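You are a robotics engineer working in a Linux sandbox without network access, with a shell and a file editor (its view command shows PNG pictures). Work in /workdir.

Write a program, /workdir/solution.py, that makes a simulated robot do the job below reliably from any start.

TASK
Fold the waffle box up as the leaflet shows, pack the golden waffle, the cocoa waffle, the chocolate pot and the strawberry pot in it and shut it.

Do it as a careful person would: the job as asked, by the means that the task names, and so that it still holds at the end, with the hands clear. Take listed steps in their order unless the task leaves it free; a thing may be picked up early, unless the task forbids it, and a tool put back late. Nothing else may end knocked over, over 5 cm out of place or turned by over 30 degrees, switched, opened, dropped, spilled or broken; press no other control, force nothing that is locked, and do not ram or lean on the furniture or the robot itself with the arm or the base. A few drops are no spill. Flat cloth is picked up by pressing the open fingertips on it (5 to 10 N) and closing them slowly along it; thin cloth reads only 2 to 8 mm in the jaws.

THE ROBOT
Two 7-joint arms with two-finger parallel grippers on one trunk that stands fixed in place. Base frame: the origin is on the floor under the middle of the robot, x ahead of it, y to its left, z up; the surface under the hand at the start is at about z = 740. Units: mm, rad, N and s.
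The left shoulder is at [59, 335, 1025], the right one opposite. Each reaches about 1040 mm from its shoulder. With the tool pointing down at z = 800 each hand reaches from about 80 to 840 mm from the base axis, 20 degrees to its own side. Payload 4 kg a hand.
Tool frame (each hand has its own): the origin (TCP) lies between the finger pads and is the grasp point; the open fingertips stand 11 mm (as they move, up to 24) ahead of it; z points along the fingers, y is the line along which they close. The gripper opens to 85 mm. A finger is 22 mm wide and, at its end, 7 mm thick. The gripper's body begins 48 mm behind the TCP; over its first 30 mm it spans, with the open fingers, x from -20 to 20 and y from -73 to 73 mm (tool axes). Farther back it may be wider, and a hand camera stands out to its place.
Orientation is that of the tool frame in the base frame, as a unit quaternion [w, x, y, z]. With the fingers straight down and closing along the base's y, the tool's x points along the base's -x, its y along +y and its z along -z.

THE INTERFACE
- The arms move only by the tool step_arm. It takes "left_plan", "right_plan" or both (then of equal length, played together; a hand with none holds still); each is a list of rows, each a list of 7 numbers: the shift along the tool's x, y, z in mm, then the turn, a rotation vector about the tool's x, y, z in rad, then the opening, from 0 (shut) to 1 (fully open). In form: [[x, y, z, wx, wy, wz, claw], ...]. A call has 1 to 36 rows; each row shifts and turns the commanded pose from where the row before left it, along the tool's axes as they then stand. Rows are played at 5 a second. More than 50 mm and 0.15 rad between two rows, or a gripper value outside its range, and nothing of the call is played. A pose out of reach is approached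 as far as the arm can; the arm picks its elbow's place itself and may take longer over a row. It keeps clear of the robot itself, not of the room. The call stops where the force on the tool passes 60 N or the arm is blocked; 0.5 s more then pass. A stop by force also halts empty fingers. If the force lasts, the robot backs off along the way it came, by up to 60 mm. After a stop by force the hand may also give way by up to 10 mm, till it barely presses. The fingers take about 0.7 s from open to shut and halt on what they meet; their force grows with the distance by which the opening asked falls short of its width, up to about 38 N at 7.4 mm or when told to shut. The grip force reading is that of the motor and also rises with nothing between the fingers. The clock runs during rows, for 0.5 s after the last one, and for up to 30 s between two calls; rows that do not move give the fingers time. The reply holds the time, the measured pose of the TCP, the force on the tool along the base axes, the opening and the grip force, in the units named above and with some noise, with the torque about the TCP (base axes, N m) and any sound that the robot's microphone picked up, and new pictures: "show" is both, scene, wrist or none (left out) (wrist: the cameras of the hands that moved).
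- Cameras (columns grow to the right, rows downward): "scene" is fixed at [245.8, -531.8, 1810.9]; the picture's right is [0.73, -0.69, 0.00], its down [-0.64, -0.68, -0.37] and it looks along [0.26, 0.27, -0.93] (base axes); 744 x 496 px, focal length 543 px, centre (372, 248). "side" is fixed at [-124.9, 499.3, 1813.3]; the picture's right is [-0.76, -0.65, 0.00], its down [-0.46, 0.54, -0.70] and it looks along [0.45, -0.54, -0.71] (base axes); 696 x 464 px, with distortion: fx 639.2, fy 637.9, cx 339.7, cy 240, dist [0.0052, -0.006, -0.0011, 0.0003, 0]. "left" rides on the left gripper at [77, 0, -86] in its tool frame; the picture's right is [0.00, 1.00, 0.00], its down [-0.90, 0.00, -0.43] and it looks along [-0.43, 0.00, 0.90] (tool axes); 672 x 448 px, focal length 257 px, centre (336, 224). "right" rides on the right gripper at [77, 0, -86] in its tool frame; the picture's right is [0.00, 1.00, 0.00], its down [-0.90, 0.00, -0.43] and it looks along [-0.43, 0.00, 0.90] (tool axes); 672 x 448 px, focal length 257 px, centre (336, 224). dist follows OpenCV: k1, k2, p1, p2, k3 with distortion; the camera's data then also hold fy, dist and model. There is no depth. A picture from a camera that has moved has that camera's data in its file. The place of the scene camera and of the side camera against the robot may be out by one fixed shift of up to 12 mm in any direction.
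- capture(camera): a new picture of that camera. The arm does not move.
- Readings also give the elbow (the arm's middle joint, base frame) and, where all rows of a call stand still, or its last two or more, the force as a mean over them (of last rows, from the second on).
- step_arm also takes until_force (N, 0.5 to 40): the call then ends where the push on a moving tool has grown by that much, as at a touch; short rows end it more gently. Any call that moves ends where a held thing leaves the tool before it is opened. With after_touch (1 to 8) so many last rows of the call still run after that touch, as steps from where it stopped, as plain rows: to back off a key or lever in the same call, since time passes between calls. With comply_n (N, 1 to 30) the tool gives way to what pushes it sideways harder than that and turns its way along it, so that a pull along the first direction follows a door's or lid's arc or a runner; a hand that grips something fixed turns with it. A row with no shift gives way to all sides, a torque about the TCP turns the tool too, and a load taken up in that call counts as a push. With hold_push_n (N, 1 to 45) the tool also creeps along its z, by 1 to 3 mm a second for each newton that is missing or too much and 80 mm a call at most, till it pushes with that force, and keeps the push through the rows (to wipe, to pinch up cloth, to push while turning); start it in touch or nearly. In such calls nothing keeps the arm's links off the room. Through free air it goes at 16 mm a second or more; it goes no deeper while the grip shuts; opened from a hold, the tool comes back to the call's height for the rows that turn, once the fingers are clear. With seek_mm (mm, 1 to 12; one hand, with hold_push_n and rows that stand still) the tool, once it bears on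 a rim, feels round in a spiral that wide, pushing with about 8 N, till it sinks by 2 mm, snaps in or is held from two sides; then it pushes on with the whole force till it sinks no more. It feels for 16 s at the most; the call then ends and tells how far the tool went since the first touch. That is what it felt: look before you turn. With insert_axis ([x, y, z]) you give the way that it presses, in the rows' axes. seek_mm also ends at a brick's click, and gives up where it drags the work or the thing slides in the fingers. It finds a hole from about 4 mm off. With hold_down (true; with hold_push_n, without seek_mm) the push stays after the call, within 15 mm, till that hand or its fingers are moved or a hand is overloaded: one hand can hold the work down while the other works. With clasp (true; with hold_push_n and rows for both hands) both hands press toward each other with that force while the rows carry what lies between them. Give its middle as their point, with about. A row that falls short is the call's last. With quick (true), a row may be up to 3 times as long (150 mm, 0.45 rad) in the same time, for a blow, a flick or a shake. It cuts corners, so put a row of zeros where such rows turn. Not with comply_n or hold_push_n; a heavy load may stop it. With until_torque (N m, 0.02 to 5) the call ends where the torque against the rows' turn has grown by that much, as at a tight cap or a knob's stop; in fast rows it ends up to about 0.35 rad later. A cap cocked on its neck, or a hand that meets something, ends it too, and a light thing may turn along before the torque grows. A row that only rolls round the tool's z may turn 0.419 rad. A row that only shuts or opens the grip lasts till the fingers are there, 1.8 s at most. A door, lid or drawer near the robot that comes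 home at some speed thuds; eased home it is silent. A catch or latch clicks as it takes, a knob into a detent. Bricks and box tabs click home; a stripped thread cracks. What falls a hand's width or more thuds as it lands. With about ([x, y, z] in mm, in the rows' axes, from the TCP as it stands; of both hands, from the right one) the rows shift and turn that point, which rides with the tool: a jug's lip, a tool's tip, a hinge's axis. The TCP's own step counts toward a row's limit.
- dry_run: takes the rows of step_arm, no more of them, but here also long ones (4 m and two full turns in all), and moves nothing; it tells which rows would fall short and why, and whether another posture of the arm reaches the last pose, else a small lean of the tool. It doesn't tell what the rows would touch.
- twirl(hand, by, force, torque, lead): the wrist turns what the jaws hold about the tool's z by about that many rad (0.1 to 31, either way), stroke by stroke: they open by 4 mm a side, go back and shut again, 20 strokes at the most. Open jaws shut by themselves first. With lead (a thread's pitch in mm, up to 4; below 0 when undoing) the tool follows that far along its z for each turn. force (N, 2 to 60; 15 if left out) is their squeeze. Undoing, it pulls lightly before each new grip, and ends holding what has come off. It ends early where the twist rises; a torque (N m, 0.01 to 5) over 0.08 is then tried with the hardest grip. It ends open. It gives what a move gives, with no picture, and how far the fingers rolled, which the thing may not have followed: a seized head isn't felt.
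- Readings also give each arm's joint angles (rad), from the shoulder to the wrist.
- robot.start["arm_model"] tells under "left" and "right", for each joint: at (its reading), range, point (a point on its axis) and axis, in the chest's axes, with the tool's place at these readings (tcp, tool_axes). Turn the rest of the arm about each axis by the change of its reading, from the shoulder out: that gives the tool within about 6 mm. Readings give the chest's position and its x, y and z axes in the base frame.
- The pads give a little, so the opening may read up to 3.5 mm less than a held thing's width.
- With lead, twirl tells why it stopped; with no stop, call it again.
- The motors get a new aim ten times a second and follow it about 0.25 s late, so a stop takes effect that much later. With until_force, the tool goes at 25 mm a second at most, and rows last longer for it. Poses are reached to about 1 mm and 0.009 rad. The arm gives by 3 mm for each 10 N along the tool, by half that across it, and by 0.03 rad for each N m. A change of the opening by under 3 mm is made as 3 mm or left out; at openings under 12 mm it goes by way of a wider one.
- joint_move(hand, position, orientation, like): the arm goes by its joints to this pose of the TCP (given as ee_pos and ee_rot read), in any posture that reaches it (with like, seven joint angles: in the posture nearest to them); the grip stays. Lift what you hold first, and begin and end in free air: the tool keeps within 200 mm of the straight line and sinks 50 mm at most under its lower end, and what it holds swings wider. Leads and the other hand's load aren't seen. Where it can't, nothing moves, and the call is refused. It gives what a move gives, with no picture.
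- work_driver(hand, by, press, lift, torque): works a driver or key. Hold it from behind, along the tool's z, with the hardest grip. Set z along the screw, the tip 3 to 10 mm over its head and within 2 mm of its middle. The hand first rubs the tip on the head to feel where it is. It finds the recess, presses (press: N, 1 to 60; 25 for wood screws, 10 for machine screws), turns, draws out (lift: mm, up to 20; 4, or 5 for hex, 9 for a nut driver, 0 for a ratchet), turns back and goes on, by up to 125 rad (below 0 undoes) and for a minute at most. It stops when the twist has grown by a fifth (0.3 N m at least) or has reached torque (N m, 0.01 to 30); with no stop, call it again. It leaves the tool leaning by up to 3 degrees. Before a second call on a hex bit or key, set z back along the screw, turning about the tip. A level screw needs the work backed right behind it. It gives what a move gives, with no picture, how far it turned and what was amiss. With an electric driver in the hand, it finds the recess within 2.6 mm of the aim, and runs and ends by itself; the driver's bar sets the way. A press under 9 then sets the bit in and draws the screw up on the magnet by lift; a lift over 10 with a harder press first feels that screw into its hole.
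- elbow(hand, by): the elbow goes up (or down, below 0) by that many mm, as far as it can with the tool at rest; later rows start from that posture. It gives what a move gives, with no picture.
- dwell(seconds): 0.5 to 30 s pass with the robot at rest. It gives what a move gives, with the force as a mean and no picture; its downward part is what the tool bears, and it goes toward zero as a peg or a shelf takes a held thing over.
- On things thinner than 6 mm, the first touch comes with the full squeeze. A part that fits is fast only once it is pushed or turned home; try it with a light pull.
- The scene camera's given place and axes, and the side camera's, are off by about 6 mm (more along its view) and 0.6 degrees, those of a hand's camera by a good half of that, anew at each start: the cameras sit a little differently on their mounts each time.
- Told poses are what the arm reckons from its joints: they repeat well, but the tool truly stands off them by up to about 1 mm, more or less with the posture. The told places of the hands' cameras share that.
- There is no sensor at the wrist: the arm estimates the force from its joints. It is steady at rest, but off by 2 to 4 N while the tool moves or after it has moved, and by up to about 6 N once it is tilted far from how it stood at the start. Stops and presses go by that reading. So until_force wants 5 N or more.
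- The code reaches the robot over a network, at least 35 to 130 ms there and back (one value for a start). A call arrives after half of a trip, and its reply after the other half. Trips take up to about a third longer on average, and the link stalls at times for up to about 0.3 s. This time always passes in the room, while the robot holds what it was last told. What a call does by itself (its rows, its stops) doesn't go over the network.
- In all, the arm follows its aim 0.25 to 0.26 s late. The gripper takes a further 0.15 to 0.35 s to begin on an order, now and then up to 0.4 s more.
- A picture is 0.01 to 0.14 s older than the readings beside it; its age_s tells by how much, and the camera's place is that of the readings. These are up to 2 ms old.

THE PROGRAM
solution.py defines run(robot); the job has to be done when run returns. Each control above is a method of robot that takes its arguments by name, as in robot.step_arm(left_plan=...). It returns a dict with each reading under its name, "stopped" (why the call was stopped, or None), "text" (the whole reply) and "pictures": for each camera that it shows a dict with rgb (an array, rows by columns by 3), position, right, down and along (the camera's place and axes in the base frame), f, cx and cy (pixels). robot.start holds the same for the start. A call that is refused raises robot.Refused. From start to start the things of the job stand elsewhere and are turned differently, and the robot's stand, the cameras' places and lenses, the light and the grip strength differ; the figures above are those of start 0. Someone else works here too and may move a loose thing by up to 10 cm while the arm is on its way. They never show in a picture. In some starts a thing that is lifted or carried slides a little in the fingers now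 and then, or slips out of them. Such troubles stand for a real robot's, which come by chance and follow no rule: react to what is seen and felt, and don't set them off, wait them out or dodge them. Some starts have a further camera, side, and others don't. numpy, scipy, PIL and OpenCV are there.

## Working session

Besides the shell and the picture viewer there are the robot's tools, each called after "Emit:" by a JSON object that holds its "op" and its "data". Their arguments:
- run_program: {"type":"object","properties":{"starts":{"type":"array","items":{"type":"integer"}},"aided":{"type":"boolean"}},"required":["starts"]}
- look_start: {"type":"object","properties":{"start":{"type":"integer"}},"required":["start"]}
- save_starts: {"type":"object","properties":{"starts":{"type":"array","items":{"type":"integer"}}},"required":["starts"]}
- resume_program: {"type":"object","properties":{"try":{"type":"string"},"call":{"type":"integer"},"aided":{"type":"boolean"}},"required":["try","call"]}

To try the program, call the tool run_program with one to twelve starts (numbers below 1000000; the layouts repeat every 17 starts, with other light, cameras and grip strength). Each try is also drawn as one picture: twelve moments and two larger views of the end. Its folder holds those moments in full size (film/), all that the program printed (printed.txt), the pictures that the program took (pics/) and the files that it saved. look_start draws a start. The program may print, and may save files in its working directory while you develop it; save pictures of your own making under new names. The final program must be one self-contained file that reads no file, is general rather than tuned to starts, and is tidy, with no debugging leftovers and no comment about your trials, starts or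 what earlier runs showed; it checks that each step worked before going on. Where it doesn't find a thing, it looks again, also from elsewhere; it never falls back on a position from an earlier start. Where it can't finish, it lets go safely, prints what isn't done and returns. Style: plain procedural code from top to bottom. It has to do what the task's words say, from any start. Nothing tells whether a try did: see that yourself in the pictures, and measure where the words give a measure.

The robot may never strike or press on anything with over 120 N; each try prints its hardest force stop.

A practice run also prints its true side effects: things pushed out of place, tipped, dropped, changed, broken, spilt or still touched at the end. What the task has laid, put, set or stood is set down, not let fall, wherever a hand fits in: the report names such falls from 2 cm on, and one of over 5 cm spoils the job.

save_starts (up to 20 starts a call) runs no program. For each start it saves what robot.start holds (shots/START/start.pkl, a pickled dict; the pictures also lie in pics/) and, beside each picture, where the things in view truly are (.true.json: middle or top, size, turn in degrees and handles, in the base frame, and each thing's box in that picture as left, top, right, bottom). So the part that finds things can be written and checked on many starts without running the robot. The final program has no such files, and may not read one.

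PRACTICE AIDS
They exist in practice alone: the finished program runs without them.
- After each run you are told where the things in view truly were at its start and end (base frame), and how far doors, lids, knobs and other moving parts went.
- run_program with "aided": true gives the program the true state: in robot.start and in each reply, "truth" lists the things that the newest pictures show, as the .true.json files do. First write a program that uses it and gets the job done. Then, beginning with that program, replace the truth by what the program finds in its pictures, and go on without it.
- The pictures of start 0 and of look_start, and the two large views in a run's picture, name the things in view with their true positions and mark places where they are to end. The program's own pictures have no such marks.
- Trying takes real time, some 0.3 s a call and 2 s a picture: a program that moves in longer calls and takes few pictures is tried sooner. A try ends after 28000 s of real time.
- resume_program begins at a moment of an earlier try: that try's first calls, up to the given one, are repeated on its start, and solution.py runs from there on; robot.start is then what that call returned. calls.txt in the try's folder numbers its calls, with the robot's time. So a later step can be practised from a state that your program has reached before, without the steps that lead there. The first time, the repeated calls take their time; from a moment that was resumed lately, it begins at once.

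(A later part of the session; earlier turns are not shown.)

Emit:
{"op": "run_program", "data": {"starts": [119,121,122,123,125,128,130,131,132,133,134,135], "aided": true}}

```text
start 119: the program ran to its end; ended at 626 s after 271 calls; force stops 1, the hardest at 60 N; side effects: none; picture: runs/065_start119/film.png
truly, at the start (base frame, mm): waffle box middle [505.0, -321.0, 741.0], turned -176.0 degrees; golden waffle middle [567.0, 50.0, 754.0], turned -96.0 degrees; waffle box inside top [505.0, -322.0, 742.0], turned -176.0 degrees; cocoa waffle middle [481.0, 67.0, 754.0], turned -105.0 degrees; chocolate pot middle [405.0, 124.0, 755.0], turned -101.0 degrees; strawberry pot middle [389.0, 42.0, 755.0], turned -101.0 degrees; order tray middle [484.0, 66.0, 746.0], turned -101.0 degrees; waffle box front wall middle [495.0, -202.0, 741.0], turned to -0.0 degrees (shut 90.0, open 0.0); waffle box wall top middle [493.0, -173.0, 741.0], turned to -0.0 degrees (shut 90.0, open 0.0); waffle box right front ear middle [381.0, -211.0, 741.0], turned to -0.0 degrees (shut 90.0, open 0.0); waffle box inner wall middle [491.0, -144.0, 741.0], turned to -0.0 degrees (shut 90.0, open 0.0); waffle box right side middle [389.0, -330.0, 741.0], turned to -0.0 degrees (shut 90.0, open 0.0); waffle box left front ear middle [610.0, -193.0, 741.0], turned to -0.0 degrees (shut 90.0, open 0.0); waffle box left side middle [620.0, -312.0, 741.0], turned to -0.0 degrees (shut 90.0, open 0.0); waffle box back wall middle [514.0, -440.0, 741.0], turned to -0.0 degrees (shut 90.0, open 0.0); waffle box right back ear middle [399.0, -448.0, 741.0], turned to 0.0 degrees (shut 90.0, open 0.0)
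truly, at the end (base frame, mm): waffle box middle [413.0, -181.0, 741.0], turned -179.0 degrees; golden waffle middle [389.0, -221.0, 752.0], turned 1.0 degrees; waffle box inside top [413.0, -182.0, 742.0], turned -179.0 degrees; cocoa waffle middle [388.0, -151.0, 752.0], turned 1.0 degrees; chocolate pot middle [466.0, -215.0, 753.0], turned -55.0 degrees; strawberry pot middle [463.0, -150.0, 753.0], turned -56.0 degrees; order tray middle [484.0, 68.0, 746.0], turned -101.0 degrees; waffle box wall top middle [412.0, -90.0, 795.0], turned to 81.0 degrees (shut 90.0, open 0.0); waffle box front wall middle [412.0, -88.0, 768.0], turned to 89.5 degrees (shut 90.0, open 0.0); waffle box inner wall middle [412.0, -93.0, 769.0], turned to 98.2 degrees (shut 90.0, open 0.0); waffle box back wall middle [414.0, -273.0, 768.0], turned to 90.0 degrees (shut 90.0, open 0.0); waffle box left front ear middle [472.0, -90.0, 768.0], turned to 89.6 degrees (shut 90.0, open 0.0); waffle box lid flap middle [412.0, -96.0, 766.0], turned to 88.3 degrees (shut 90.0, open 0.0); waffle box right front ear middle [353.0, -91.0, 768.0], turned to 89.6 degrees (shut 90.0, open 0.0); waffle box right back ear middle [354.0, -271.0, 768.0], turned to 89.6 degrees (shut 90.0, open 0.0); waffle box left back ear middle [474.0, -270.0, 768.0], turned to 89.6 degrees (shut 90.0, open 0.0)
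truly, parts that move: waffle box front wall turns from 90 (shut) to 0 (open) degrees: -0 at the start, -0.1 to 91.2 on the way, 89.5 at the end; waffle box wall top turns from 90 (shut) to 0 (open) degrees: -0 at the start, -0.9 to 87.7 on the way, 81 at the end; waffle box right front ear turns from 90 (shut) to 0 (open) degrees: -0 at the start, -9.6 to 144.4 on the way, 89.6 at the end; waffle box inner wall turns from 90 (shut) to 0 (open) degrees: -0 at the start, -0 to 156.4 on the way, 98.2 at the end; waffle box right side turns from 90 (shut) to 0 (open) degrees: -0 at the start, -0 to 142.5 on the way, 89.4 at the end; waffle box left front ear turns from 90 (shut) to 0 (open) degrees: -0 at the start, -10.3 to 146.5 on the way, 89.6 at the end; waffle box left side turns from 90 (shut) to 0 (open) degrees: -0 at the start, -0 to 142.8 on the way, 89.4 at the end; waffle box back wall turns from 90 (shut) to 0 (open) degrees: -0 at the start, -0.3 to 90.4 on the way, 90 at the end
Trouble: stopped in row 10 (left hand): the force on the tool passed its limit at 60 N (the readings are from after the stop); the commanded pose is now the measured one.

start 121: the program ran to its end; ended at 565 s after 240 calls; force stops 0; side effects: order waffle1 broken; picture: runs/065_start121/film.png
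truly, at the start (base frame, mm): waffle box middle [492.0, -183.0, 741.0], turned 151.0 degrees; golden waffle middle [622.0, 131.0, 754.0], turned -89.0 degrees; waffle box inside top [492.0, -184.0, 742.0], turned 151.0 degrees; cocoa waffle middle [535.0, 136.0, 754.0], turned -98.0 degrees; chocolate pot middle [452.0, 184.0, 755.0], turned -94.0 degrees; strawberry pot middle [447.0, 100.0, 755.0], turned -94.0 degrees; waffle box back wall middle [435.0, -288.0, 741.0], turned to -0.0 degrees (shut 90.0, open 0.0); waffle box left side middle [594.0, -239.0, 741.0], turned to -0.0 degrees (shut 90.0, open 0.0); waffle box left back ear middle [537.0, -343.0, 741.0], turned to 0.0 degrees (shut 90.0, open 0.0); waffle box right side middle [391.0, -128.0, 741.0], turned to -0.0 degrees (shut 90.0, open 0.0); waffle box right back ear middle [335.0, -232.0, 741.0], turned to 0.0 degrees (shut 90.0, open 0.0); waffle box lid middle [380.0, -390.0, 741.0], turned to 0.0 degrees (shut 90.0, open 0.0); waffle box front wall middle [549.0, -79.0, 741.0], turned to -0.0 degrees (shut 90.0, open 0.0); waffle box left lid wing middle [472.0, -444.0, 741.0], turned to 0.0 degrees (shut 90.0, open 0.0); waffle box left front ear middle [651.0, -134.0, 741.0], turned to -0.0 degrees (shut 90.0, open 0.0); waffle box wall top middle [563.0, -53.0, 741.0], turned to 0.0 degrees (shut 90.0, open 0.0)
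truly, at the end (base frame, mm): waffle box middle [476.0, -128.0, 741.0], turned -179.0 degrees; golden waffle middle [451.0, -165.0, 752.0], turned 0.0 degrees; waffle box inside top [476.0, -129.0, 742.0], turned -179.0 degrees; cocoa waffle middle [451.0, -98.0, 752.0], turned 1.0 degrees; chocolate pot middle [526.0, -162.0, 753.0], turned -48.0 degrees; strawberry pot middle [525.0, -97.0, 753.0], turned -48.0 degrees; order tray middle [537.0, 136.0, 746.0], turned -94.0 degrees; waffle box wall top middle [475.0, -38.0, 795.0], turned to 83.4 degrees (shut 90.0, open 0.0); waffle box front wall middle [475.0, -36.0, 768.0], turned to 89.5 degrees (shut 90.0, open 0.0); waffle box right front ear middle [415.0, -39.0, 768.0], turned to 89.6 degrees (shut 90.0, open 0.0); waffle box inner wall middle [475.0, -41.0, 769.0], turned to 95.8 degrees (shut 90.0, open 0.0); waffle box lid flap middle [475.0, -43.0, 766.0], turned to 88.3 degrees (shut 90.0, open 0.0); waffle box right back ear middle [417.0, -219.0, 768.0], turned to 89.6 degrees (shut 90.0, open 0.0); waffle box back wall middle [477.0, -220.0, 768.0], turned to 90.0 degrees (shut 90.0, open 0.0); waffle box left front ear middle [534.0, -37.0, 768.0], turned to 89.6 degrees (shut 90.0, open 0.0); waffle box left back ear middle [537.0, -217.0, 768.0], turned to 89.6 degrees (shut 90.0, open 0.0)
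truly, parts that move: waffle box back wall turns from 90 (shut) to 0 (open) degrees: -0 at the start, -0.2 to 90.4 on the way, 90 at the end; waffle box left side turns from 90 (shut) to 0 (open) degrees: -0 at the start, -0 to 142 on the way, 89 at the end; waffle box left back ear turns from 90 (shut) to 0 (open) degrees: 0 at the start, -8.6 to 147.6 on the way, 89.6 at the end; waffle box right side turns from 90 (shut) to 0 (open) degrees: -0 at the start, -0 to 143.7 on the way, 89.4 at the end; waffle box right back ear turns from 90 (shut) to 0 (open) degrees: 0 at the start, -11.9 to 147.4 on the way, 89.6 at the end; waffle box lid turns from 90 (shut) to 0 (open) degrees: 0 at the start, -0.3 to 92 on the way, 92 at the end; waffle box front wall turns from 90 (shut) to 0 (open) degrees: -0 at the start, -0.1 to 90.5 on the way, 89.5 at the end; waffle box left lid wing turns from 90 (shut) to 0 (open) degrees: 0 at the start, 0 to 160.6 on the way, 94.5 at the end

start 122: the program ran to its end; ended at 529 s after 230 calls; force stops 0; side effects: none; picture: runs/065_start122/film.png
truly, at the start (base frame, mm): waffle box middle [458.0, -257.0, 741.0], turned 173.0 degrees; golden waffle middle [528.0, 114.0, 754.0], turned -84.0 degrees; waffle box inside top [458.0, -258.0, 742.0], turned 173.0 degrees; cocoa waffle middle [440.0, 112.0, 754.0], turned -93.0 degrees; chocolate pot middle [354.0, 153.0, 755.0], turned -89.0 degrees; strawberry pot middle [356.0, 69.0, 755.0], turned -89.0 degrees; waffle box left side middle [573.0, -270.0, 741.0], turned to -0.0 degrees (shut 90.0, open 0.0); order tray middle [443.0, 112.0, 746.0], turned -89.0 degrees; waffle box left front ear middle [586.0, -152.0, 741.0], turned to -0.0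 degrees (shut 90.0, open 0.0); waffle box front wall middle [472.0, -138.0, 741.0], turned to -0.0 degrees (shut 90.0, open 0.0); waffle box left back ear middle [559.0, -388.0, 741.0], turned to 0.0 degrees (shut 90.0, open 0.0); waffle box back wall middle [444.0, -375.0, 741.0], turned to -0.0 degrees (shut 90.0, open 0.0); waffle box wall top middle [475.0, -109.0, 741.0], turned to -0.0 degrees (shut 90.0, open 0.0); waffle box inner wall middle [478.0, -80.0, 741.0], turned to 0.0 degrees (shut 90.0, open 0.0); waffle box right side middle [343.0, -243.0, 741.0], turned to -0.0 degrees (shut 90.0, open 0.0); waffle box right front ear middle [357.0, -125.0, 741.0], turned to -0.0 degrees (shut 90.0, open 0.0)
truly, at the end (base frame, mm): waffle box middle [409.0, -184.0, 741.0], turned -179.0 degrees; golden waffle middle [385.0, -223.0, 752.0], turned 1.0 degrees; waffle box inside top [409.0, -185.0, 742.0], turned -179.0 degrees; cocoa waffle middle [384.0, -155.0, 752.0], turned 1.0 degrees; chocolate pot middle [460.0, -217.0, 753.0], turned -43.0 degrees; strawberry pot middle [458.0, -154.0, 753.0], turned -43.0 degrees; order tray middle [443.0, 112.0, 746.0], turned -89.0 degrees; waffle box wall top middle [408.0, -94.0, 795.0], turned to 84.8 degrees (shut 90.0, open 0.0); waffle box front wall middle [408.0, -91.0, 768.0], turned to 89.5 degrees (shut 90.0, open 0.0); waffle box inner wall middle [408.0, -97.0, 769.0], turned to 94.4 degrees (shut 90.0, open 0.0); waffle box left front ear middle [468.0, -93.0, 768.0], turned to 89.6 degrees (shut 90.0, open 0.0); waffle box lid flap middle [408.0, -99.0, 766.0], turned to 88.3 degrees (shut 90.0, open 0.0); waffle box right front ear middle [349.0, -95.0, 768.0], turned to 89.6 degrees (shut 90.0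, open 0.0); waffle box back wall middle [411.0, -276.0, 768.0], turned to 90.0 degrees (shut 90.0, open 0.0); waffle box right back ear middle [351.0, -275.0, 768.0], turned to 89.6 degrees (shut 90.0, open 0.0); waffle box left back ear middle [471.0, -273.0, 768.0], turned to 89.6 degrees (shut 90.0, open 0.0)
truly, parts that move: waffle box left side turns from 90 (shut) to 0 (open) degrees: -0 at the start, -0 to 143.3 on the way, 89 at the end; waffle box left front ear turns from 90 (shut) to 0 (open) degrees: -0 at the start, -11.3 to 147.1 on the way, 89.6 at the end; waffle box front wall turns from 90 (shut) to 0 (open) degrees: -0 at the start, -0.1 to 90.5 on the way, 89.5 at the end; waffle box left back ear turns from 90 (shut) to 0 (open) degrees: 0 at the start, -11.2 to 149 on the way, 89.6 at the end; waffle box back wall turns from 90 (shut) to 0 (open) degrees: -0 at the start, -0.2 to 90.4 on the way, 90 at the end; waffle box wall top turns from 90 (shut) to 0 (open) degrees: -0 at the start, -0.7 to 88.1 on the way, 84.8 at the end; waffle box inner wall turns from 90 (shut) to 0 (open) degrees: 0 at the start, 0 to 156.3 on the way, 94.4 at the end; waffle box right side turns from 90 (shut) to 0 (open) degrees: -0 at the start, -0 to 143 on the way, 89.4 at the end

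start 123: the program ran to its end; ended at 551 s after 239 calls; force stops 0; side effects: none; picture: runs/065_start123/film.png
truly, at the start (base frame, mm): waffle box middle [410.0, -206.0, 741.0], turned -156.0 degrees; golden waffle middle [518.0, 153.0, 754.0], turned -84.0 degrees; waffle box inside top [410.0, -207.0, 742.0], turned -156.0 degrees; cocoa waffle middle [430.0, 152.0, 754.0], turned -93.0 degrees; chocolate pot middle [344.0, 192.0, 755.0], turned -89.0 degrees; strawberry pot middle [345.0, 108.0, 755.0], turned -89.0 degrees; waffle box left front ear middle [466.0, -50.0, 741.0], turned to -0.0 degrees (shut 90.0, open 0.0); waffle box left side middle [515.0, -159.0, 741.0], turned to -0.0 degrees (shut 90.0, open 0.0); waffle box front wall middle [361.0, -97.0, 741.0], turned to -0.0 degrees (shut 90.0, open 0.0); waffle box wall top middle [349.0, -70.0, 741.0], turned to -0.0 degrees (shut 90.0, open 0.0); waffle box inner wall middle [337.0, -44.0, 741.0], turned to -0.0 degrees (shut 90.0, open 0.0); order tray middle [433.0, 152.0, 746.0], turned -89.0 degrees; waffle box right front ear middle [256.0, -144.0, 741.0], turned to -0.0 degrees (shut 90.0, open 0.0); waffle box left back ear middle [563.0, -267.0, 741.0], turned to 0.0 degrees (shut 90.0, open 0.0); waffle box right side middle [304.0, -253.0, 741.0], turned to -0.0 degrees (shut 90.0, open 0.0); waffle box back wall middle [458.0, -315.0, 741.0], turned to -0.0 degrees (shut 90.0, open 0.0)
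truly, at the end (base frame, mm): waffle box middle [404.0, -196.0, 741.0], turned -157.0 degrees; golden waffle middle [398.0, -241.0, 752.0], turned 24.0 degrees; waffle box inside top [404.0, -197.0, 742.0], turned -157.0 degrees; cocoa waffle middle [371.0, -178.0, 752.0], turned 23.0 degrees; chocolate pot middle [465.0, -209.0, 753.0], turned -21.0 degrees; strawberry pot middle [438.0, -149.0, 753.0], turned -21.0 degrees; order tray middle [433.0, 152.0, 746.0], turned -89.0 degrees; waffle box wall top middle [368.0, -113.0, 795.0], turned to 83.5 degrees (shut 90.0, open 0.0); waffle box left front ear middle [423.0, -90.0, 768.0], turned to 89.6 degrees (shut 90.0, open 0.0); waffle box right back ear middle [385.0, -302.0, 768.0], turned to 89.6 degrees (shut 90.0, open 0.0); waffle box front wall middle [367.0, -111.0, 768.0], turned to 89.5 degrees (shut 90.0, open 0.0); waffle box inner wall middle [369.0, -116.0, 769.0], turned to 95.7 degrees (shut 90.0, open 0.0); waffle box lid flap middle [370.0, -118.0, 766.0], turned to 88.3 degrees (shut 90.0, open 0.0); waffle box back wall middle [441.0, -280.0, 768.0], turned to 90.0 degrees (shut 90.0, open 0.0); waffle box right front ear middle [314.0, -137.0, 768.0], turned to 89.6 degrees (shut 90.0, open 0.0); waffle box left back ear middle [495.0, -255.0, 768.0], turned to 89.6 degrees (shut 90.0, open 0.0)
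truly, parts that move: waffle box left front ear turns from 90 (shut) to 0 (open) degrees: -0 at the start, -11.7 to 145.6 on the way, 89.6 at the end; waffle box left side turns from 90 (shut) to 0 (open) degrees: -0 at the start, -0 to 143.5 on the way, 89 at the end; waffle box front wall turns from 90 (shut) to 0 (open) degrees: -0 at the start, -0.1 to 90.5 on the way, 89.5 at the end; waffle box wall top turns from 90 (shut) to 0 (open) degrees: -0 at the start, -0.6 to 87.6 on the way, 83.5 at the end; waffle box inner wall turns from 90 (shut) to 0 (open) degrees: -0 at the start, -0 to 156.3 on the way, 95.7 at the end; waffle box right front ear turns from 90 (shut) to 0 (open) degrees: -0 at the start, -10.8 to 147.7 on the way, 89.6 at the end; waffle box left back ear turns from 90 (shut) to 0 (open) degrees: 0 at the start, -11.7 to 148.7 on the way, 89.6 at the end; waffle box right side turns from 90 (shut) to 0 (open) degrees: -0 at the start, -0 to 143.1 on the way, 89.4 at the end
Trouble: the food slipped from the fingers.

start 125: the program ran to its end; ended at 538 s after 221 calls; force stops 0; side effects: none; picture: runs/065_start125/film.png
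truly, at the start (base frame, mm): waffle box middle [413.0, -226.0, 741.0], turned 160.0 degrees; golden waffle middle [513.0, 168.0, 754.0], turned -77.0 degrees; waffle box inside top [412.0, -227.0, 742.0], turned 160.0 degrees; cocoa waffle middle [426.0, 156.0, 754.0], turned -86.0 degrees; chocolate pot middle [336.0, 186.0, 755.0], turned -82.0 degrees; strawberry pot middle [348.0, 102.0, 755.0], turned -82.0 degrees; waffle box left front ear middle [561.0, -153.0, 741.0], turned to -0.0 degrees (shut 90.0, open 0.0); waffle box left side middle [522.0, -265.0, 741.0], turned to -0.0 degrees (shut 90.0, open 0.0); waffle box front wall middle [453.0, -114.0, 741.0], turned to -0.0 degrees (shut 90.0, open 0.0); order tray middle [429.0, 156.0, 746.0], turned -82.0 degrees; waffle box wall top middle [463.0, -86.0, 741.0], turned to -0.0 degrees (shut 90.0, open 0.0); waffle box inner wall middle [473.0, -59.0, 741.0], turned to 0.0 degrees (shut 90.0, open 0.0); waffle box left back ear middle [481.0, -376.0, 741.0], turned to 0.0 degrees (shut 90.0, open 0.0); waffle box back wall middle [372.0, -338.0, 741.0], turned to -0.0 degrees (shut 90.0, open 0.0); waffle box right front ear middle [345.0, -75.0, 741.0], turned to -0.0 degrees (shut 90.0, open 0.0); waffle box right side middle [304.0, -187.0, 741.0], turned to -0.0 degrees (shut 90.0, open 0.0)
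truly, at the end (base frame, mm): waffle box middle [400.0, -194.0, 741.0], turned -179.0 degrees; golden waffle middle [513.0, 168.0, 754.0], turned -77.0 degrees; waffle box inside top [400.0, -195.0, 742.0], turned -179.0 degrees; cocoa waffle middle [426.0, 156.0, 754.0], turned -86.0 degrees; chocolate pot middle [336.0, 186.0, 755.0], turned -82.0 degrees; strawberry pot middle [348.0, 102.0, 755.0], turned -82.0 degrees; waffle box lid middle [403.0, -429.0, 741.0], turned to 0.0 degrees (shut 90.0, open 0.0); waffle box left lid wing middle [487.0, -432.0, 763.0], turned to 91.9 degrees (shut 90.0, open 0.0); waffle box back wall middle [401.0, -313.0, 741.0], turned to -0.0 degrees (shut 90.0, open 0.0); waffle box right back ear middle [341.0, -288.0, 768.0], turned to 83.1 degrees (shut 90.0, open 0.0); waffle box left back ear middle [461.0, -286.0, 768.0], turned to 83.4 degrees (shut 90.0, open 0.0); waffle box right lid wing middle [296.0, -434.0, 741.0], turned to 0.4 degrees (shut 90.0, open 0.0); waffle box lid flap middle [404.0, -524.0, 763.0], turned to 73.1 degrees (shut 90.0, open 0.0); waffle box right side middle [311.0, -195.0, 768.0], turned to 89.0 degrees (shut 90.0, open 0.0); waffle box left side middle [489.0, -193.0, 768.0], turned to 89.4 degrees (shut 90.0, open 0.0); waffle box wall top middle [399.0, -104.0, 795.0], turned to 85.7 degrees (shut 90.0, open 0.0)
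truly, parts that move: waffle box left front ear turns from 90 (shut) to 0 (open) degrees: -0 at the start, -10.8 to 147.1 on the way, 89.6 at the end; waffle box left side turns from 90 (shut) to 0 (open) degrees: -0 at the start, -0 to 143.1 on the way, 89.4 at the end; waffle box front wall turns from 90 (shut) to 0 (open) degrees: -0 at the start, -0.1 to 90.6 on the way, 89.5 at the end; waffle box wall top turns from 90 (shut) to 0 (open) degrees: -0 at the start, -1 to 87.7 on the way, 85.7 at the end; waffle box inner wall turns from 90 (shut) to 0 (open) degrees: 0 at the start, 0 to 156.3 on the way, 93.5 at the end; waffle box left back ear turns from 90 (shut) to 0 (open) degrees: 0 at the start, -10.8 to 147.6 on the way, 83.4 at the end; waffle box back wall turns from 90 (shut) to 0 (open) degrees: -0 at the start, -0.2 to 0.4 on the way, -0 at the end; waffle box right front ear turns from 90 (shut) to 0 (open) degrees: -0 at the start, -13.2 to 148.9 on the way, 89.6 at the end
Trouble: the near wing does not stay up.
Trouble: the near wing does not stay up.
Not done: creasing the flap and the wings, raising the back wall and the lid, packing the waffles and pots, shutting the lid.

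start 128: the program ran to its end; ended at 536 s after 235 calls; force stops 0; side effects: order waffle1 broken; picture: runs/065_start128/film.png
truly, at the start (base frame, mm): waffle box middle [365.0, -75.0, 741.0], turned -178.0 degrees; golden waffle middle [532.0, 245.0, 754.0], turned -87.0 degrees; waffle box inside top [365.0, -76.0, 742.0], turned -178.0 degrees; cocoa waffle middle [444.0, 249.0, 754.0], turned -96.0 degrees; chocolate pot middle [361.0, 294.0, 755.0], turned -92.0 degrees; strawberry pot middle [358.0, 210.0, 755.0], turned -92.0 degrees; waffle box left side middle [480.0, -71.0, 741.0], turned to -0.0 degrees (shut 90.0, open 0.0); waffle box left back ear middle [484.0, -189.0, 741.0], turned to 0.0 degrees (shut 90.0, open 0.0); waffle box left front ear middle [476.0, 48.0, 741.0], turned to -0.0 degrees (shut 90.0, open 0.0); waffle box back wall middle [369.0, -194.0, 741.0], turned to -0.0 degrees (shut 90.0, open 0.0); waffle box front wall middle [361.0, 44.0, 741.0], turned to -0.0 degrees (shut 90.0, open 0.0); waffle box left lid wing middle [479.0, -310.0, 741.0], turned to 0.0 degrees (shut 90.0, open 0.0); waffle box wall top middle [360.0, 74.0, 741.0], turned to -0.0 degrees (shut 90.0, open 0.0); waffle box leaflet middle [755.0, -316.0, 873.0], turned -79.0 degrees; waffle box inner wall middle [359.0, 103.0, 741.0], turned to 0.0 degrees (shut 90.0, open 0.0); order tray middle [447.0, 249.0, 746.0], turned -92.0 degrees
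truly, at the end (base frame, mm): waffle box middle [404.0, -86.0, 741.0], turned -171.0 degrees; golden waffle middle [385.0, -127.0, 752.0], turned 8.0 degrees; waffle box inside top [404.0, -88.0, 742.0], turned -171.0 degrees; cocoa waffle middle [375.0, -61.0, 752.0], turned 9.0 degrees; chocolate pot middle [458.0, -113.0, 753.0], turned -39.0 degrees; strawberry pot middle [450.0, -49.0, 753.0], turned -39.0 degrees; order tray middle [447.0, 249.0, 746.0], turned -92.0 degrees; waffle box wall top middle [391.0, 3.0, 795.0], turned to 85.4 degrees (shut 90.0, open 0.0); waffle box left front ear middle [450.0, 11.0, 768.0], turned to 89.6 degrees (shut 90.0, open 0.0); waffle box front wall middle [390.0, 5.0, 768.0], turned to 89.5 degrees (shut 90.0, open 0.0); waffle box right back ear middle [358.0, -184.0, 768.0], turned to 89.6 degrees (shut 90.0, open 0.0); waffle box inner wall middle [391.0, 0.0, 769.0], turned to 93.8 degrees (shut 90.0, open 0.0); waffle box back wall middle [418.0, -178.0, 768.0], turned to 90.0 degrees (shut 90.0, open 0.0); waffle box lid flap middle [392.0, -3.0, 766.0], turned to 88.3 degrees (shut 90.0, open 0.0); waffle box right front ear middle [332.0, -6.0, 768.0], turned to 89.6 degrees (shut 90.0, open 0.0); waffle box left back ear middle [477.0, -166.0, 768.0], turned to 89.6 degrees (shut 90.0, open 0.0)
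truly, parts that move: waffle box left side turns from 90 (shut) to 0 (open) degrees: -0 at the start, -0 to 143.8 on the way, 89 at the end; waffle box left back ear turns from 90 (shut) to 0 (open) degrees: 0 at the start, -12.2 to 147.5 on the way, 89.6 at the end; waffle box left front ear turns from 90 (shut) to 0 (open) degrees: -0 at the start, -12.2 to 146.9 on the way, 89.6 at the end; waffle box back wall turns from 90 (shut) to 0 (open) degrees: -0 at the start, -0.2 to 90.4 on the way, 90 at the end; waffle box front wall turns from 90 (shut) to 0 (open) degrees: -0 at the start, -0.1 to 90.5 on the way, 89.5 at the end; waffle box left lid wing turns from 90 (shut) to 0 (open) degrees: 0 at the start, 0 to 156.6 on the way, 92.1 at the end; waffle box wall top turns from 90 (shut) to 0 (open) degrees: -0 at the start, -1.1 to 89 on the way, 85.4 at the end; waffle box inner wall turns from 90 (shut) to 0 (open) degrees: 0 at the start, 0 to 156.3 on the way, 93.8 at the end

start 130: the program ran to its end; ended at 573 s after 236 calls; force stops 0; side effects: none; picture: runs/065_start130/film.png
truly, at the start (base frame, mm): waffle box middle [540.0, -197.0, 741.0], turned 171.0 degrees; golden waffle middle [620.0, 149.0, 754.0], turned -98.0 degrees; waffle box inside top [539.0, -198.0, 742.0], turned 171.0 degrees; cocoa waffle middle [534.0, 170.0, 754.0], turned -107.0 degrees; chocolate pot middle [461.0, 230.0, 755.0], turned -103.0 degrees; strawberry pot middle [442.0, 149.0, 755.0], turned -103.0 degrees; order tray middle [537.0, 169.0, 746.0], turned -103.0 degrees; waffle box right side middle [425.0, -179.0, 741.0], turned to -0.0 degrees (shut 90.0, open 0.0); waffle box right front ear middle [444.0, -62.0, 741.0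], turned to -0.0 degrees (shut 90.0, open 0.0); waffle box front wall middle [558.0, -79.0, 741.0], turned to -0.0 degrees (shut 90.0, open 0.0); waffle box wall top middle [563.0, -50.0, 741.0], turned to -0.0 degrees (shut 90.0, open 0.0); waffle box right back ear middle [407.0, -296.0, 741.0], turned to 0.0 degrees (shut 90.0, open 0.0); waffle box inner wall middle [567.0, -22.0, 741.0], turned to -0.0 degrees (shut 90.0, open 0.0); waffle box back wall middle [521.0, -315.0, 741.0], turned to -0.0 degrees (shut 90.0, open 0.0); waffle box left side middle [654.0, -215.0, 741.0], turned to -0.0 degrees (shut 90.0, open 0.0); waffle box left front ear middle [672.0, -98.0, 741.0], turned to -0.0 degrees (shut 90.0, open 0.0)
truly, at the end (base frame, mm): waffle box middle [473.0, -130.0, 741.0], turned -180.0 degrees; golden waffle middle [447.0, -170.0, 752.0], turned 0.0 degrees; waffle box inside top [473.0, -131.0, 742.0], turned -180.0 degrees; cocoa waffle middle [449.0, -101.0, 752.0], turned 0.0 degrees; chocolate pot middle [524.0, -165.0, 753.0], turned -57.0 degrees; strawberry pot middle [522.0, -101.0, 753.0], turned -58.0 degrees; order tray middle [537.0, 169.0, 746.0], turned -103.0 degrees; waffle box wall top middle [472.0, -40.0, 795.0], turned to 79.6 degrees (shut 90.0, open 0.0); waffle box front wall middle [472.0, -38.0, 768.0], turned to 89.6 degrees (shut 90.0, open 0.0); waffle box right front ear middle [413.0, -40.0, 768.0], turned to 89.6 degrees (shut 90.0, open 0.0); waffle box inner wall middle [472.0, -43.0, 769.0], turned to 99.6 degrees (shut 90.0, open 0.0); waffle box lid flap middle [472.0, -45.0, 766.0], turned to 88.3 degrees (shut 90.0, open 0.0); waffle box back wall middle [473.0, -222.0, 768.0], turned to 90.0 degrees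 (shut 90.0, open 0.0); waffle box right back ear middle [413.0, -220.0, 768.0], turned to 89.6 degrees (shut 90.0, open 0.0); waffle box left front ear middle [532.0, -40.0, 768.0], turned to 89.6 degrees (shut 90.0, open 0.0); waffle box left back ear middle [533.0, -220.0, 768.0], turned to 89.6 degrees (shut 90.0, open 0.0)
truly, parts that move: waffle box right side turns from 90 (shut) to 0 (open) degrees: -0 at the start, -0 to 143.3 on the way, 88.8 at the end; waffle box right front ear turns from 90 (shut) to 0 (open) degrees: -0 at the start, -11.2 to 148.6 on the way, 89.6 at the end; waffle box front wall turns from 90 (shut) to 0 (open) degrees: -0 at the start, -0.1 to 90.6 on the way, 89.6 at the end; waffle box wall top turns from 90 (shut) to 0 (open) degrees: -0 at the start, -1 to 87.4 on the way, 79.6 at the end; waffle box right back ear turns from 90 (shut) to 0 (open) degrees: 0 at the start, -11.1 to 145 on the way, 89.6 at the end; waffle box inner wall turns from 90 (shut) to 0 (open) degrees: -0 at the start, -0 to 156.3 on the way, 99.6 at the end; waffle box back wall turns from 90 (shut) to 0 (open) degrees: -0 at the start, -0.5 to 90.4 on the way, 90 at the end; waffle box left side turns from 90 (shut) to 0 (open) degrees: -0 at the start, -0 to 141.8 on the way, 89.4 at the end

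start 131: the program ran to its end; ended at 430 s after 181 calls; force stops 0; side effects: none; picture: runs/065_start131/film.png
truly, at the start (base frame, mm): waffle box middle [427.0, -95.0, 741.0], turned 173.0 degrees; golden waffle middle [527.0, 274.0, 754.0], turned -84.0 degrees; waffle box inside top [427.0, -96.0, 742.0], turned 173.0 degrees; cocoa waffle middle [439.0, 272.0, 754.0], turned -93.0 degrees; chocolate pot middle [353.0, 312.0, 755.0], turned -89.0 degrees; strawberry pot middle [355.0, 228.0, 755.0], turned -89.0 degrees; order tray middle [442.0, 272.0, 746.0], turned -89.0 degrees; waffle box right side middle [312.0, -80.0, 741.0], turned to -0.0 degrees (shut 90.0, open 0.0); waffle box right front ear middle [328.0, 38.0, 741.0], turned to -0.0 degrees (shut 90.0, open 0.0); waffle box front wall middle [442.0, 23.0, 741.0], turned to -0.0 degrees (shut 90.0, open 0.0); waffle box wall top middle [446.0, 53.0, 741.0], turned to -0.0 degrees (shut 90.0, open 0.0); waffle box inner wall middle [450.0, 81.0, 741.0], turned to -0.0 degrees (shut 90.0, open 0.0); waffle box right back ear middle [298.0, -198.0, 741.0], turned to 0.0 degrees (shut 90.0, open 0.0); waffle box left side middle [542.0, -110.0, 741.0], turned to -0.0 degrees (shut 90.0, open 0.0); waffle box back wall middle [412.0, -213.0, 741.0], turned to -0.0 degrees (shut 90.0, open 0.0); waffle box left front ear middle [557.0, 8.0, 741.0], turned to -0.0 degrees (shut 90.0, open 0.0)
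truly, at the end (base frame, mm): waffle box middle [433.0, -130.0, 741.0], turned -180.0 degrees; golden waffle middle [527.0, 274.0, 754.0], turned -84.0 degrees; waffle box inside top [433.0, -131.0, 742.0], turned -180.0 degrees; cocoa waffle middle [439.0, 272.0, 754.0], turned -93.0 degrees; chocolate pot middle [353.0, 312.0, 755.0], turned -89.0 degrees; strawberry pot middle [355.0, 228.0, 755.0], turned -89.0 degrees; waffle box lid flap middle [434.0, -360.0, 935.0], turned to 52.9 degrees (shut 90.0, open 0.0); waffle box wall top middle [433.0, -40.0, 795.0], turned to 86.4 degrees (shut 90.0, open 0.0); waffle box inner wall middle [433.0, -42.0, 769.0], turned to 92.8 degrees (shut 90.0, open 0.0); waffle box front wall middle [433.0, -37.0, 768.0], turned to 89.5 degrees (shut 90.0, open 0.0); waffle box right front ear middle [373.0, -40.0, 768.0], turned to 89.6 degrees (shut 90.0, open 0.0); waffle box left front ear middle [493.0, -40.0, 768.0], turned to 89.6 degrees (shut 90.0, open 0.0); waffle box lid middle [434.0, -318.0, 840.0], turned to 28.2 degrees (shut 90.0, open 0.0); waffle box right lid wing middle [349.0, -303.0, 855.0], turned to 92.4 degrees (shut 90.0, open 0.0); waffle box right side middle [344.0, -130.0, 768.0], turned to 89.1 degrees (shut 90.0, open 0.0); waffle box left side middle [522.0, -129.0, 768.0], turned to 89.1 degrees (shut 90.0, open 0.0)
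truly, parts that move: waffle box right side turns from 90 (shut) to 0 (open) degrees: -0 at the start, -0 to 144 on the way, 89.1 at the end; waffle box right front ear turns from 90 (shut) to 0 (open) degrees: -0 at the start, -12.6 to 148.9 on the way, 89.6 at the end; waffle box front wall turns from 90 (shut) to 0 (open) degrees: -0 at the start, -0.1 to 90.5 on the way, 89.5 at the end; waffle box wall top turns from 90 (shut) to 0 (open) degrees: -0 at the start, -1 to 89.4 on the way, 86.4 at the end; waffle box inner wall turns from 90 (shut) to 0 (open) degrees: -0 at the start, -0 to 156.3 on the way, 92.8 at the end; waffle box right back ear turns from 90 (shut) to 0 (open) degrees: 0 at the start, -12.6 to 147.5 on the way, 84.3 at the end; waffle box left side turns from 90 (shut) to 0 (open) degrees: -0 at the start, -0 to 142.3 on the way, 89.1 at the end; waffle box back wall turns from 90 (shut) to 0 (open) degrees: -0 at the start, -0.2 to 71.2 on the way, 71.2 at the end
Trouble: a pose is out of reach for the left hand.
Trouble: a pose is out of reach for the left hand.
Trouble: a pose is out of reach for the left hand.
Not done: packing the waffles and pots, shutting the lid.

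start 132: the program ran to its end; ended at 575 s after 236 calls; force stops 0; side effects: none; picture: runs/065_start132/film.png
truly, at the start (base frame, mm): waffle box middle [535.0, -165.0, 741.0], turned 173.0 degrees; golden waffle middle [627.0, 160.0, 754.0], turned -86.0 degrees; waffle box inside top [535.0, -166.0, 742.0], turned 173.0 degrees; cocoa waffle middle [539.0, 161.0, 754.0], turned -95.0 degrees; chocolate pot middle [455.0, 205.0, 755.0], turned -91.0 degrees; strawberry pot middle [453.0, 121.0, 755.0], turned -91.0 degrees; waffle box back wall middle [520.0, -283.0, 741.0], turned to -0.0 degrees (shut 90.0, open 0.0); waffle box right side middle [420.0, -150.0, 741.0], turned to -0.0 degrees (shut 90.0, open 0.0); waffle box right back ear middle [406.0, -268.0, 741.0], turned to 0.0 degrees (shut 90.0, open 0.0); waffle box left side middle [650.0, -179.0, 741.0], turned to -0.0 degrees (shut 90.0, open 0.0); waffle box front wall middle [550.0, -46.0, 741.0], turned to -0.0 degrees (shut 90.0, open 0.0); waffle box left back ear middle [635.0, -297.0, 741.0], turned to 0.0 degrees (shut 90.0, open 0.0); waffle box right front ear middle [436.0, -32.0, 741.0], turned to -0.0 degrees (shut 90.0, open 0.0); waffle box wall top middle [554.0, -17.0, 741.0], turned to -0.0 degrees (shut 90.0, open 0.0); waffle box left front ear middle [664.0, -61.0, 741.0], turned to -0.0 degrees (shut 90.0, open 0.0); waffle box inner wall middle [557.0, 12.0, 741.0], turned to -0.0 degrees (shut 90.0, open 0.0)
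truly, at the end (base frame, mm): waffle box middle [476.0, -120.0, 741.0], turned 180.0 degrees; golden waffle middle [453.0, -160.0, 752.0], turned 0.0 degrees; waffle box inside top [476.0, -121.0, 742.0], turned 180.0 degrees; cocoa waffle middle [454.0, -90.0, 752.0], turned -1.0 degrees; chocolate pot middle [527.0, -156.0, 753.0], turned -47.0 degrees; strawberry pot middle [528.0, -89.0, 753.0], turned -47.0 degrees; order tray middle [542.0, 161.0, 746.0], turned -91.0 degrees; waffle box wall top middle [477.0, -30.0, 795.0], turned to 84.0 degrees (shut 90.0, open 0.0); waffle box front wall middle [477.0, -28.0, 768.0], turned to 89.5 degrees (shut 90.0, open 0.0); waffle box inner wall middle [477.0, -33.0, 769.0], turned to 95.2 degrees (shut 90.0, open 0.0); waffle box lid flap middle [477.0, -35.0, 766.0], turned to 88.3 degrees (shut 90.0, open 0.0); waffle box back wall middle [476.0, -212.0, 768.0], turned to 90.0 degrees (shut 90.0, open 0.0); waffle box right back ear middle [416.0, -210.0, 768.0], turned to 89.6 degrees (shut 90.0, open 0.0); waffle box left front ear middle [537.0, -31.0, 768.0], turned to 89.6 degrees (shut 90.0, open 0.0); waffle box left back ear middle [536.0, -211.0, 768.0], turned to 89.6 degrees (shut 90.0, open 0.0); waffle box leaflet middle [793.0, -461.0, 873.0], turned -85.0 degrees
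truly, parts that move: waffle box back wall turns from 90 (shut) to 0 (open) degrees: -0 at the start, -0.2 to 90.4 on the way, 90 at the end; waffle box right side turns from 90 (shut) to 0 (open) degrees: -0 at the start, -0 to 142.9 on the way, 89.4 at the end; waffle box right back ear turns from 90 (shut) to 0 (open) degrees: 0 at the start, -10.4 to 146.9 on the way, 89.6 at the end; waffle box left side turns from 90 (shut) to 0 (open) degrees: -0 at the start, -0 to 142.1 on the way, 89.4 at the end; waffle box front wall turns from 90 (shut) to 0 (open) degrees: -0 at the start, -0.1 to 90.5 on the way, 89.5 at the end; waffle box left back ear turns from 90 (shut) to 0 (open) degrees: 0 at the start, -8.8 to 146.3 on the way, 89.6 at the end; waffle box right front ear turns from 90 (shut) to 0 (open) degrees: -0 at the start, -10.5 to 146.9 on the way, 89.6 at the end; waffle box wall top turns from 90 (shut) to 0 (open) degrees: -0 at the start, -0.7 to 88 on the way, 84 at the end

start 133: the program ran to its end; ended at 561 s after 238 calls; force stops 0; side effects: none; picture: runs/065_start133/film.png
truly, at the start (base frame, mm): waffle box middle [454.0, -208.0, 741.0], turned 156.0 degrees; golden waffle middle [578.0, 113.0, 754.0], turned -90.0 degrees; waffle box inside top [453.0, -209.0, 742.0], turned 156.0 degrees; cocoa waffle middle [491.0, 121.0, 754.0], turned -99.0 degrees; chocolate pot middle [410.0, 171.0, 755.0], turned -95.0 degrees; strawberry pot middle [402.0, 88.0, 755.0], turned -95.0 degrees; order tray middle [494.0, 121.0, 746.0], turned -95.0 degrees; waffle box back wall middle [406.0, -317.0, 741.0], turned to -0.0 degrees (shut 90.0, open 0.0); waffle box left side middle [560.0, -254.0, 741.0], turned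 to -0.0 degrees (shut 90.0, open 0.0); waffle box left back ear middle [512.0, -363.0, 741.0], turned to 0.0 degrees (shut 90.0, open 0.0); waffle box right side middle [348.0, -162.0, 741.0], turned to -0.0 degrees (shut 90.0, open 0.0); waffle box right back ear middle [301.0, -270.0, 741.0], turned to 0.0 degrees (shut 90.0, open 0.0); waffle box front wall middle [502.0, -99.0, 741.0], turned to -0.0 degrees (shut 90.0, open 0.0); waffle box left front ear middle [607.0, -145.0, 741.0], turned to -0.0 degrees (shut 90.0, open 0.0); waffle box lid middle [360.0, -423.0, 741.0], turned to 0.0 degrees (shut 90.0, open 0.0); waffle box wall top middle [514.0, -72.0, 741.0], turned to -0.0 degrees (shut 90.0, open 0.0)
truly, at the end (base frame, mm): waffle box middle [429.0, -160.0, 741.0], turned -180.0 degrees; golden waffle middle [404.0, -199.0, 752.0], turned 1.0 degrees; waffle box inside top [429.0, -161.0, 742.0], turned -180.0 degrees; cocoa waffle middle [402.0, -129.0, 752.0], turned 0.0 degrees; chocolate pot middle [478.0, -192.0, 753.0], turned -50.0 degrees; strawberry pot middle [477.0, -129.0, 753.0], turned -50.0 degrees; order tray middle [494.0, 121.0, 746.0], turned -95.0 degrees; waffle box wall top middle [429.0, -70.0, 795.0], turned to 84.9 degrees (shut 90.0, open 0.0); waffle box front wall middle [429.0, -67.0, 768.0], turned to 89.5 degrees (shut 90.0, open 0.0); waffle box inner wall middle [429.0, -73.0, 769.0], turned to 94.4 degrees (shut 90.0, open 0.0); waffle box right front ear middle [369.0, -70.0, 768.0], turned to 89.6 degrees (shut 90.0, open 0.0); waffle box lid flap middle [429.0, -75.0, 766.0], turned to 88.3 degrees (shut 90.0, open 0.0); waffle box left front ear middle [488.0, -70.0, 768.0], turned to 89.6 degrees (shut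 90.0, open 0.0); waffle box back wall middle [430.0, -252.0, 768.0], turned to 90.0 degrees (shut 90.0, open 0.0); waffle box right back ear middle [370.0, -250.0, 768.0], turned to 89.6 degrees (shut 90.0, open 0.0); waffle box left back ear middle [490.0, -249.0, 768.0], turned to 89.6 degrees (shut 90.0, open 0.0)
truly, parts that move: waffle box back wall turns from 90 (shut) to 0 (open) degrees: -0 at the start, -0.2 to 90.4 on the way, 90 at the end; waffle box left side turns from 90 (shut) to 0 (open) degrees: -0 at the start, -0 to 142.5 on the way, 89 at the end; waffle box left back ear turns from 90 (shut) to 0 (open) degrees: 0 at the start, -9.5 to 148.5 on the way, 89.6 at the end; waffle box right side turns from 90 (shut) to 0 (open) degrees: -0 at the start, -0 to 143.3 on the way, 89.4 at the end; waffle box right back ear turns from 90 (shut) to 0 (open) degrees: 0 at the start, -11.1 to 146.2 on the way, 89.6 at the end; waffle box front wall turns from 90 (shut) to 0 (open) degrees: -0 at the start, -0 to 90.5 on the way, 89.5 at the end; waffle box left front ear turns from 90 (shut) to 0 (open) degrees: -0 at the start, -9.6 to 145.2 on the way, 89.6 at the end; waffle box lid turns from 90 (shut) to 0 (open) degrees: 0 at the start, -0.3 to 92 on the way, 92 at the end

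start 134: the program ran to its end; ended at 565 s after 239 calls; force stops 0; side effects: none; picture: runs/065_start134/film.png
truly, at the start (base frame, mm): waffle box middle [480.0, -211.0, 741.0], turned 171.0 degrees; golden waffle middle [567.0, 90.0, 754.0], turned -97.0 degrees; waffle box inside top [480.0, -212.0, 742.0], turned 171.0 degrees; cocoa waffle middle [481.0, 107.0, 754.0], turned -106.0 degrees; chocolate pot middle [406.0, 166.0, 755.0], turned -102.0 degrees; strawberry pot middle [389.0, 83.0, 755.0], turned -102.0 degrees; order tray middle [484.0, 107.0, 746.0], turned -102.0 degrees; waffle box left side middle [594.0, -229.0, 741.0], turned to -0.0 degrees (shut 90.0, open 0.0); waffle box front wall middle [499.0, -93.0, 741.0], turned to -0.0 degrees (shut 90.0, open 0.0); waffle box back wall middle [461.0, -329.0, 741.0], turned to -0.0 degrees (shut 90.0, open 0.0); waffle box right side middle [366.0, -193.0, 741.0], turned to -0.0 degrees (shut 90.0, open 0.0); waffle box wall top middle [504.0, -64.0, 741.0], turned to -0.0 degrees (shut 90.0, open 0.0); waffle box left front ear middle [613.0, -112.0, 741.0], turned to -0.0 degrees (shut 90.0, open 0.0); waffle box left back ear middle [575.0, -346.0, 741.0], turned to 0.0 degrees (shut 90.0, open 0.0); waffle box inner wall middle [508.0, -36.0, 741.0], turned to -0.0 degrees (shut 90.0, open 0.0); waffle box right front ear middle [385.0, -75.0, 741.0], turned to -0.0 degrees (shut 90.0, open 0.0)
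truly, at the end (base frame, mm): waffle box middle [426.0, -169.0, 741.0], turned -180.0 degrees; golden waffle middle [401.0, -208.0, 752.0], turned 0.0 degrees; waffle box inside top [426.0, -171.0, 742.0], turned -180.0 degrees; cocoa waffle middle [402.0, -140.0, 752.0], turned 0.0 degrees; chocolate pot middle [478.0, -204.0, 753.0], turned -56.0 degrees; strawberry pot middle [477.0, -139.0, 753.0], turned -56.0 degrees; order tray middle [484.0, 107.0, 746.0], turned -102.0 degrees; waffle box wall top middle [426.0, -79.0, 795.0], turned to 83.2 degrees (shut 90.0, open 0.0); waffle box front wall middle [426.0, -77.0, 768.0], turned to 89.5 degrees (shut 90.0, open 0.0); waffle box inner wall middle [426.0, -82.0, 769.0], turned to 95.9 degrees (shut 90.0, open 0.0); waffle box back wall middle [427.0, -261.0, 768.0], turned to 90.0 degrees (shut 90.0, open 0.0); waffle box left front ear middle [485.0, -79.0, 768.0], turned to 89.6 degrees (shut 90.0, open 0.0); waffle box lid flap middle [426.0, -85.0, 766.0], turned to 88.3 degrees (shut 90.0, open 0.0); waffle box right back ear middle [367.0, -260.0, 768.0], turned to 89.6 degrees (shut 90.0, open 0.0); waffle box left back ear middle [487.0, -259.0, 768.0], turned to 89.6 degrees (shut 90.0, open 0.0); waffle box lid middle [426.0, -173.0, 792.0], turned to 92.0 degrees (shut 90.0, open 0.0)
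truly, parts that move: waffle box left side turns from 90 (shut) to 0 (open) degrees: -0 at the start, -0 to 142.7 on the way, 89 at the end; waffle box front wall turns from 90 (shut) to 0 (open) degrees: -0 at the start, -0.1 to 90.5 on the way, 89.5 at the end; waffle box back wall turns from 90 (shut) to 0 (open) degrees: -0 at the start, -0.2 to 90.4 on the way, 90 at the end; waffle box right side turns from 90 (shut) to 0 (open) degrees: -0 at the start, -0 to 143.2 on the way, 89.4 at the end; waffle box wall top turns from 90 (shut) to 0 (open) degrees: -0 at the start, -0.7 to 87.3 on the way, 83.2 at the end; waffle box left front ear turns from 90 (shut) to 0 (open) degrees: -0 at the start, -10 to 147 on the way, 89.6 at the end; waffle box left back ear turns from 90 (shut) to 0 (open) degrees: 0 at the start, -9.9 to 147.5 on the way, 89.6 at the end; waffle box inner wall turns from 90 (shut) to 0 (open) degrees: -0 at the start, -0 to 156.3 on the way, 95.9 at the end

start 135: the program ran to its end; ended at 557 s after 239 calls; force stops 0; side effects: none; picture: runs/065_start135/film.png
truly, at the start (base frame, mm): waffle box middle [499.0, -205.0, 741.0], turned -162.0 degrees; golden waffle middle [574.0, 170.0, 754.0], turned -85.0 degrees; waffle box inside top [500.0, -206.0, 742.0], turned -162.0 degrees; cocoa waffle middle [486.0, 171.0, 754.0], turned -94.0 degrees; chocolate pot middle [401.0, 213.0, 755.0], turned -90.0 degrees; strawberry pot middle [400.0, 129.0, 755.0], turned -90.0 degrees; waffle box front wall middle [464.0, -91.0, 741.0], turned to -0.0 degrees (shut 90.0, open 0.0); waffle box left side middle [610.0, -170.0, 741.0], turned to -0.0 degrees (shut 90.0, open 0.0); waffle box left front ear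 middle [574.0, -57.0, 741.0], turned to -0.0 degrees (shut 90.0, open 0.0); waffle box wall top middle [455.0, -63.0, 741.0], turned to -0.0 degrees (shut 90.0, open 0.0); waffle box inner wall middle [446.0, -35.0, 741.0], turned to -0.0 degrees (shut 90.0, open 0.0); order tray middle [489.0, 171.0, 746.0], turned -90.0 degrees; waffle box right side middle [389.0, -239.0, 741.0], turned to -0.0 degrees (shut 90.0, open 0.0); waffle box back wall middle [535.0, -318.0, 741.0], turned to -0.0 degrees (shut 90.0, open 0.0); waffle box right front ear middle [354.0, -126.0, 741.0], turned to -0.0 degrees (shut 90.0, open 0.0); waffle box left back ear middle [645.0, -283.0, 741.0], turned to 0.0 degrees (shut 90.0, open 0.0)
truly, at the end (base frame, mm): waffle box middle [452.0, -146.0, 741.0], turned -180.0 degrees; golden waffle middle [427.0, -185.0, 752.0], turned 0.0 degrees; waffle box inside top [452.0, -147.0, 742.0], turned -180.0 degrees; cocoa waffle middle [428.0, -116.0, 752.0], turned 0.0 degrees; chocolate pot middle [503.0, -179.0, 753.0], turned -46.0 degrees; strawberry pot middle [502.0, -115.0, 753.0], turned -46.0 degrees; order tray middle [489.0, 171.0, 746.0], turned -90.0 degrees; waffle box wall top middle [451.0, -56.0, 795.0], turned to 81.6 degrees (shut 90.0, open 0.0); waffle box front wall middle [451.0, -54.0, 768.0], turned to 89.5 degrees (shut 90.0, open 0.0); waffle box inner wall middle [451.0, -59.0, 769.0], turned to 97.6 degrees (shut 90.0, open 0.0); waffle box right front ear middle [392.0, -57.0, 768.0], turned to 89.6 degrees (shut 90.0, open 0.0); waffle box lid flap middle [451.0, -61.0, 766.0], turned to 88.3 degrees (shut 90.0, open 0.0); waffle box left front ear middle [511.0, -56.0, 768.0], turned to 89.6 degrees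 (shut 90.0, open 0.0); waffle box back wall middle [453.0, -238.0, 768.0], turned to 90.0 degrees (shut 90.0, open 0.0); waffle box right back ear middle [393.0, -236.0, 768.0], turned to 89.6 degrees (shut 90.0, open 0.0); waffle box left back ear middle [513.0, -236.0, 768.0], turned to 89.6 degrees (shut 90.0, open 0.0)
truly, parts that move: waffle box front wall turns from 90 (shut) to 0 (open) degrees: -0 at the start, -0.1 to 90.5 on the way, 89.5 at the end; waffle box left side turns from 90 (shut) to 0 (open) degrees: -0 at the start, -0 to 141.4 on the way, 89.4 at the end; waffle box left front ear turns from 90 (shut) to 0 (open) degrees: -0 at the start, -7.5 to 144.6 on the way, 89.6 at the end; waffle box wall top turns from 90 (shut) to 0 (open) degrees: -0 at the start, -0 to 88 on the way, 81.6 at the end; waffle box inner wall turns from 90 (shut) to 0 (open) degrees: -0 at the start, -0 to 156.4 on the way, 97.6 at the end; waffle box right side turns from 90 (shut) to 0 (open) degrees: -0 at the start, -0 to 142.5 on the way, 89.4 at the end; waffle box back wall turns from 90 (shut) to 0 (open) degrees: -0 at the start, -0.2 to 90.4 on the way, 90 at the end; waffle box right front ear turns from 90 (shut) to 0 (open) degrees: -0 at the start, -9.6 to 148.8 on the way, 89.6 at the end
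```

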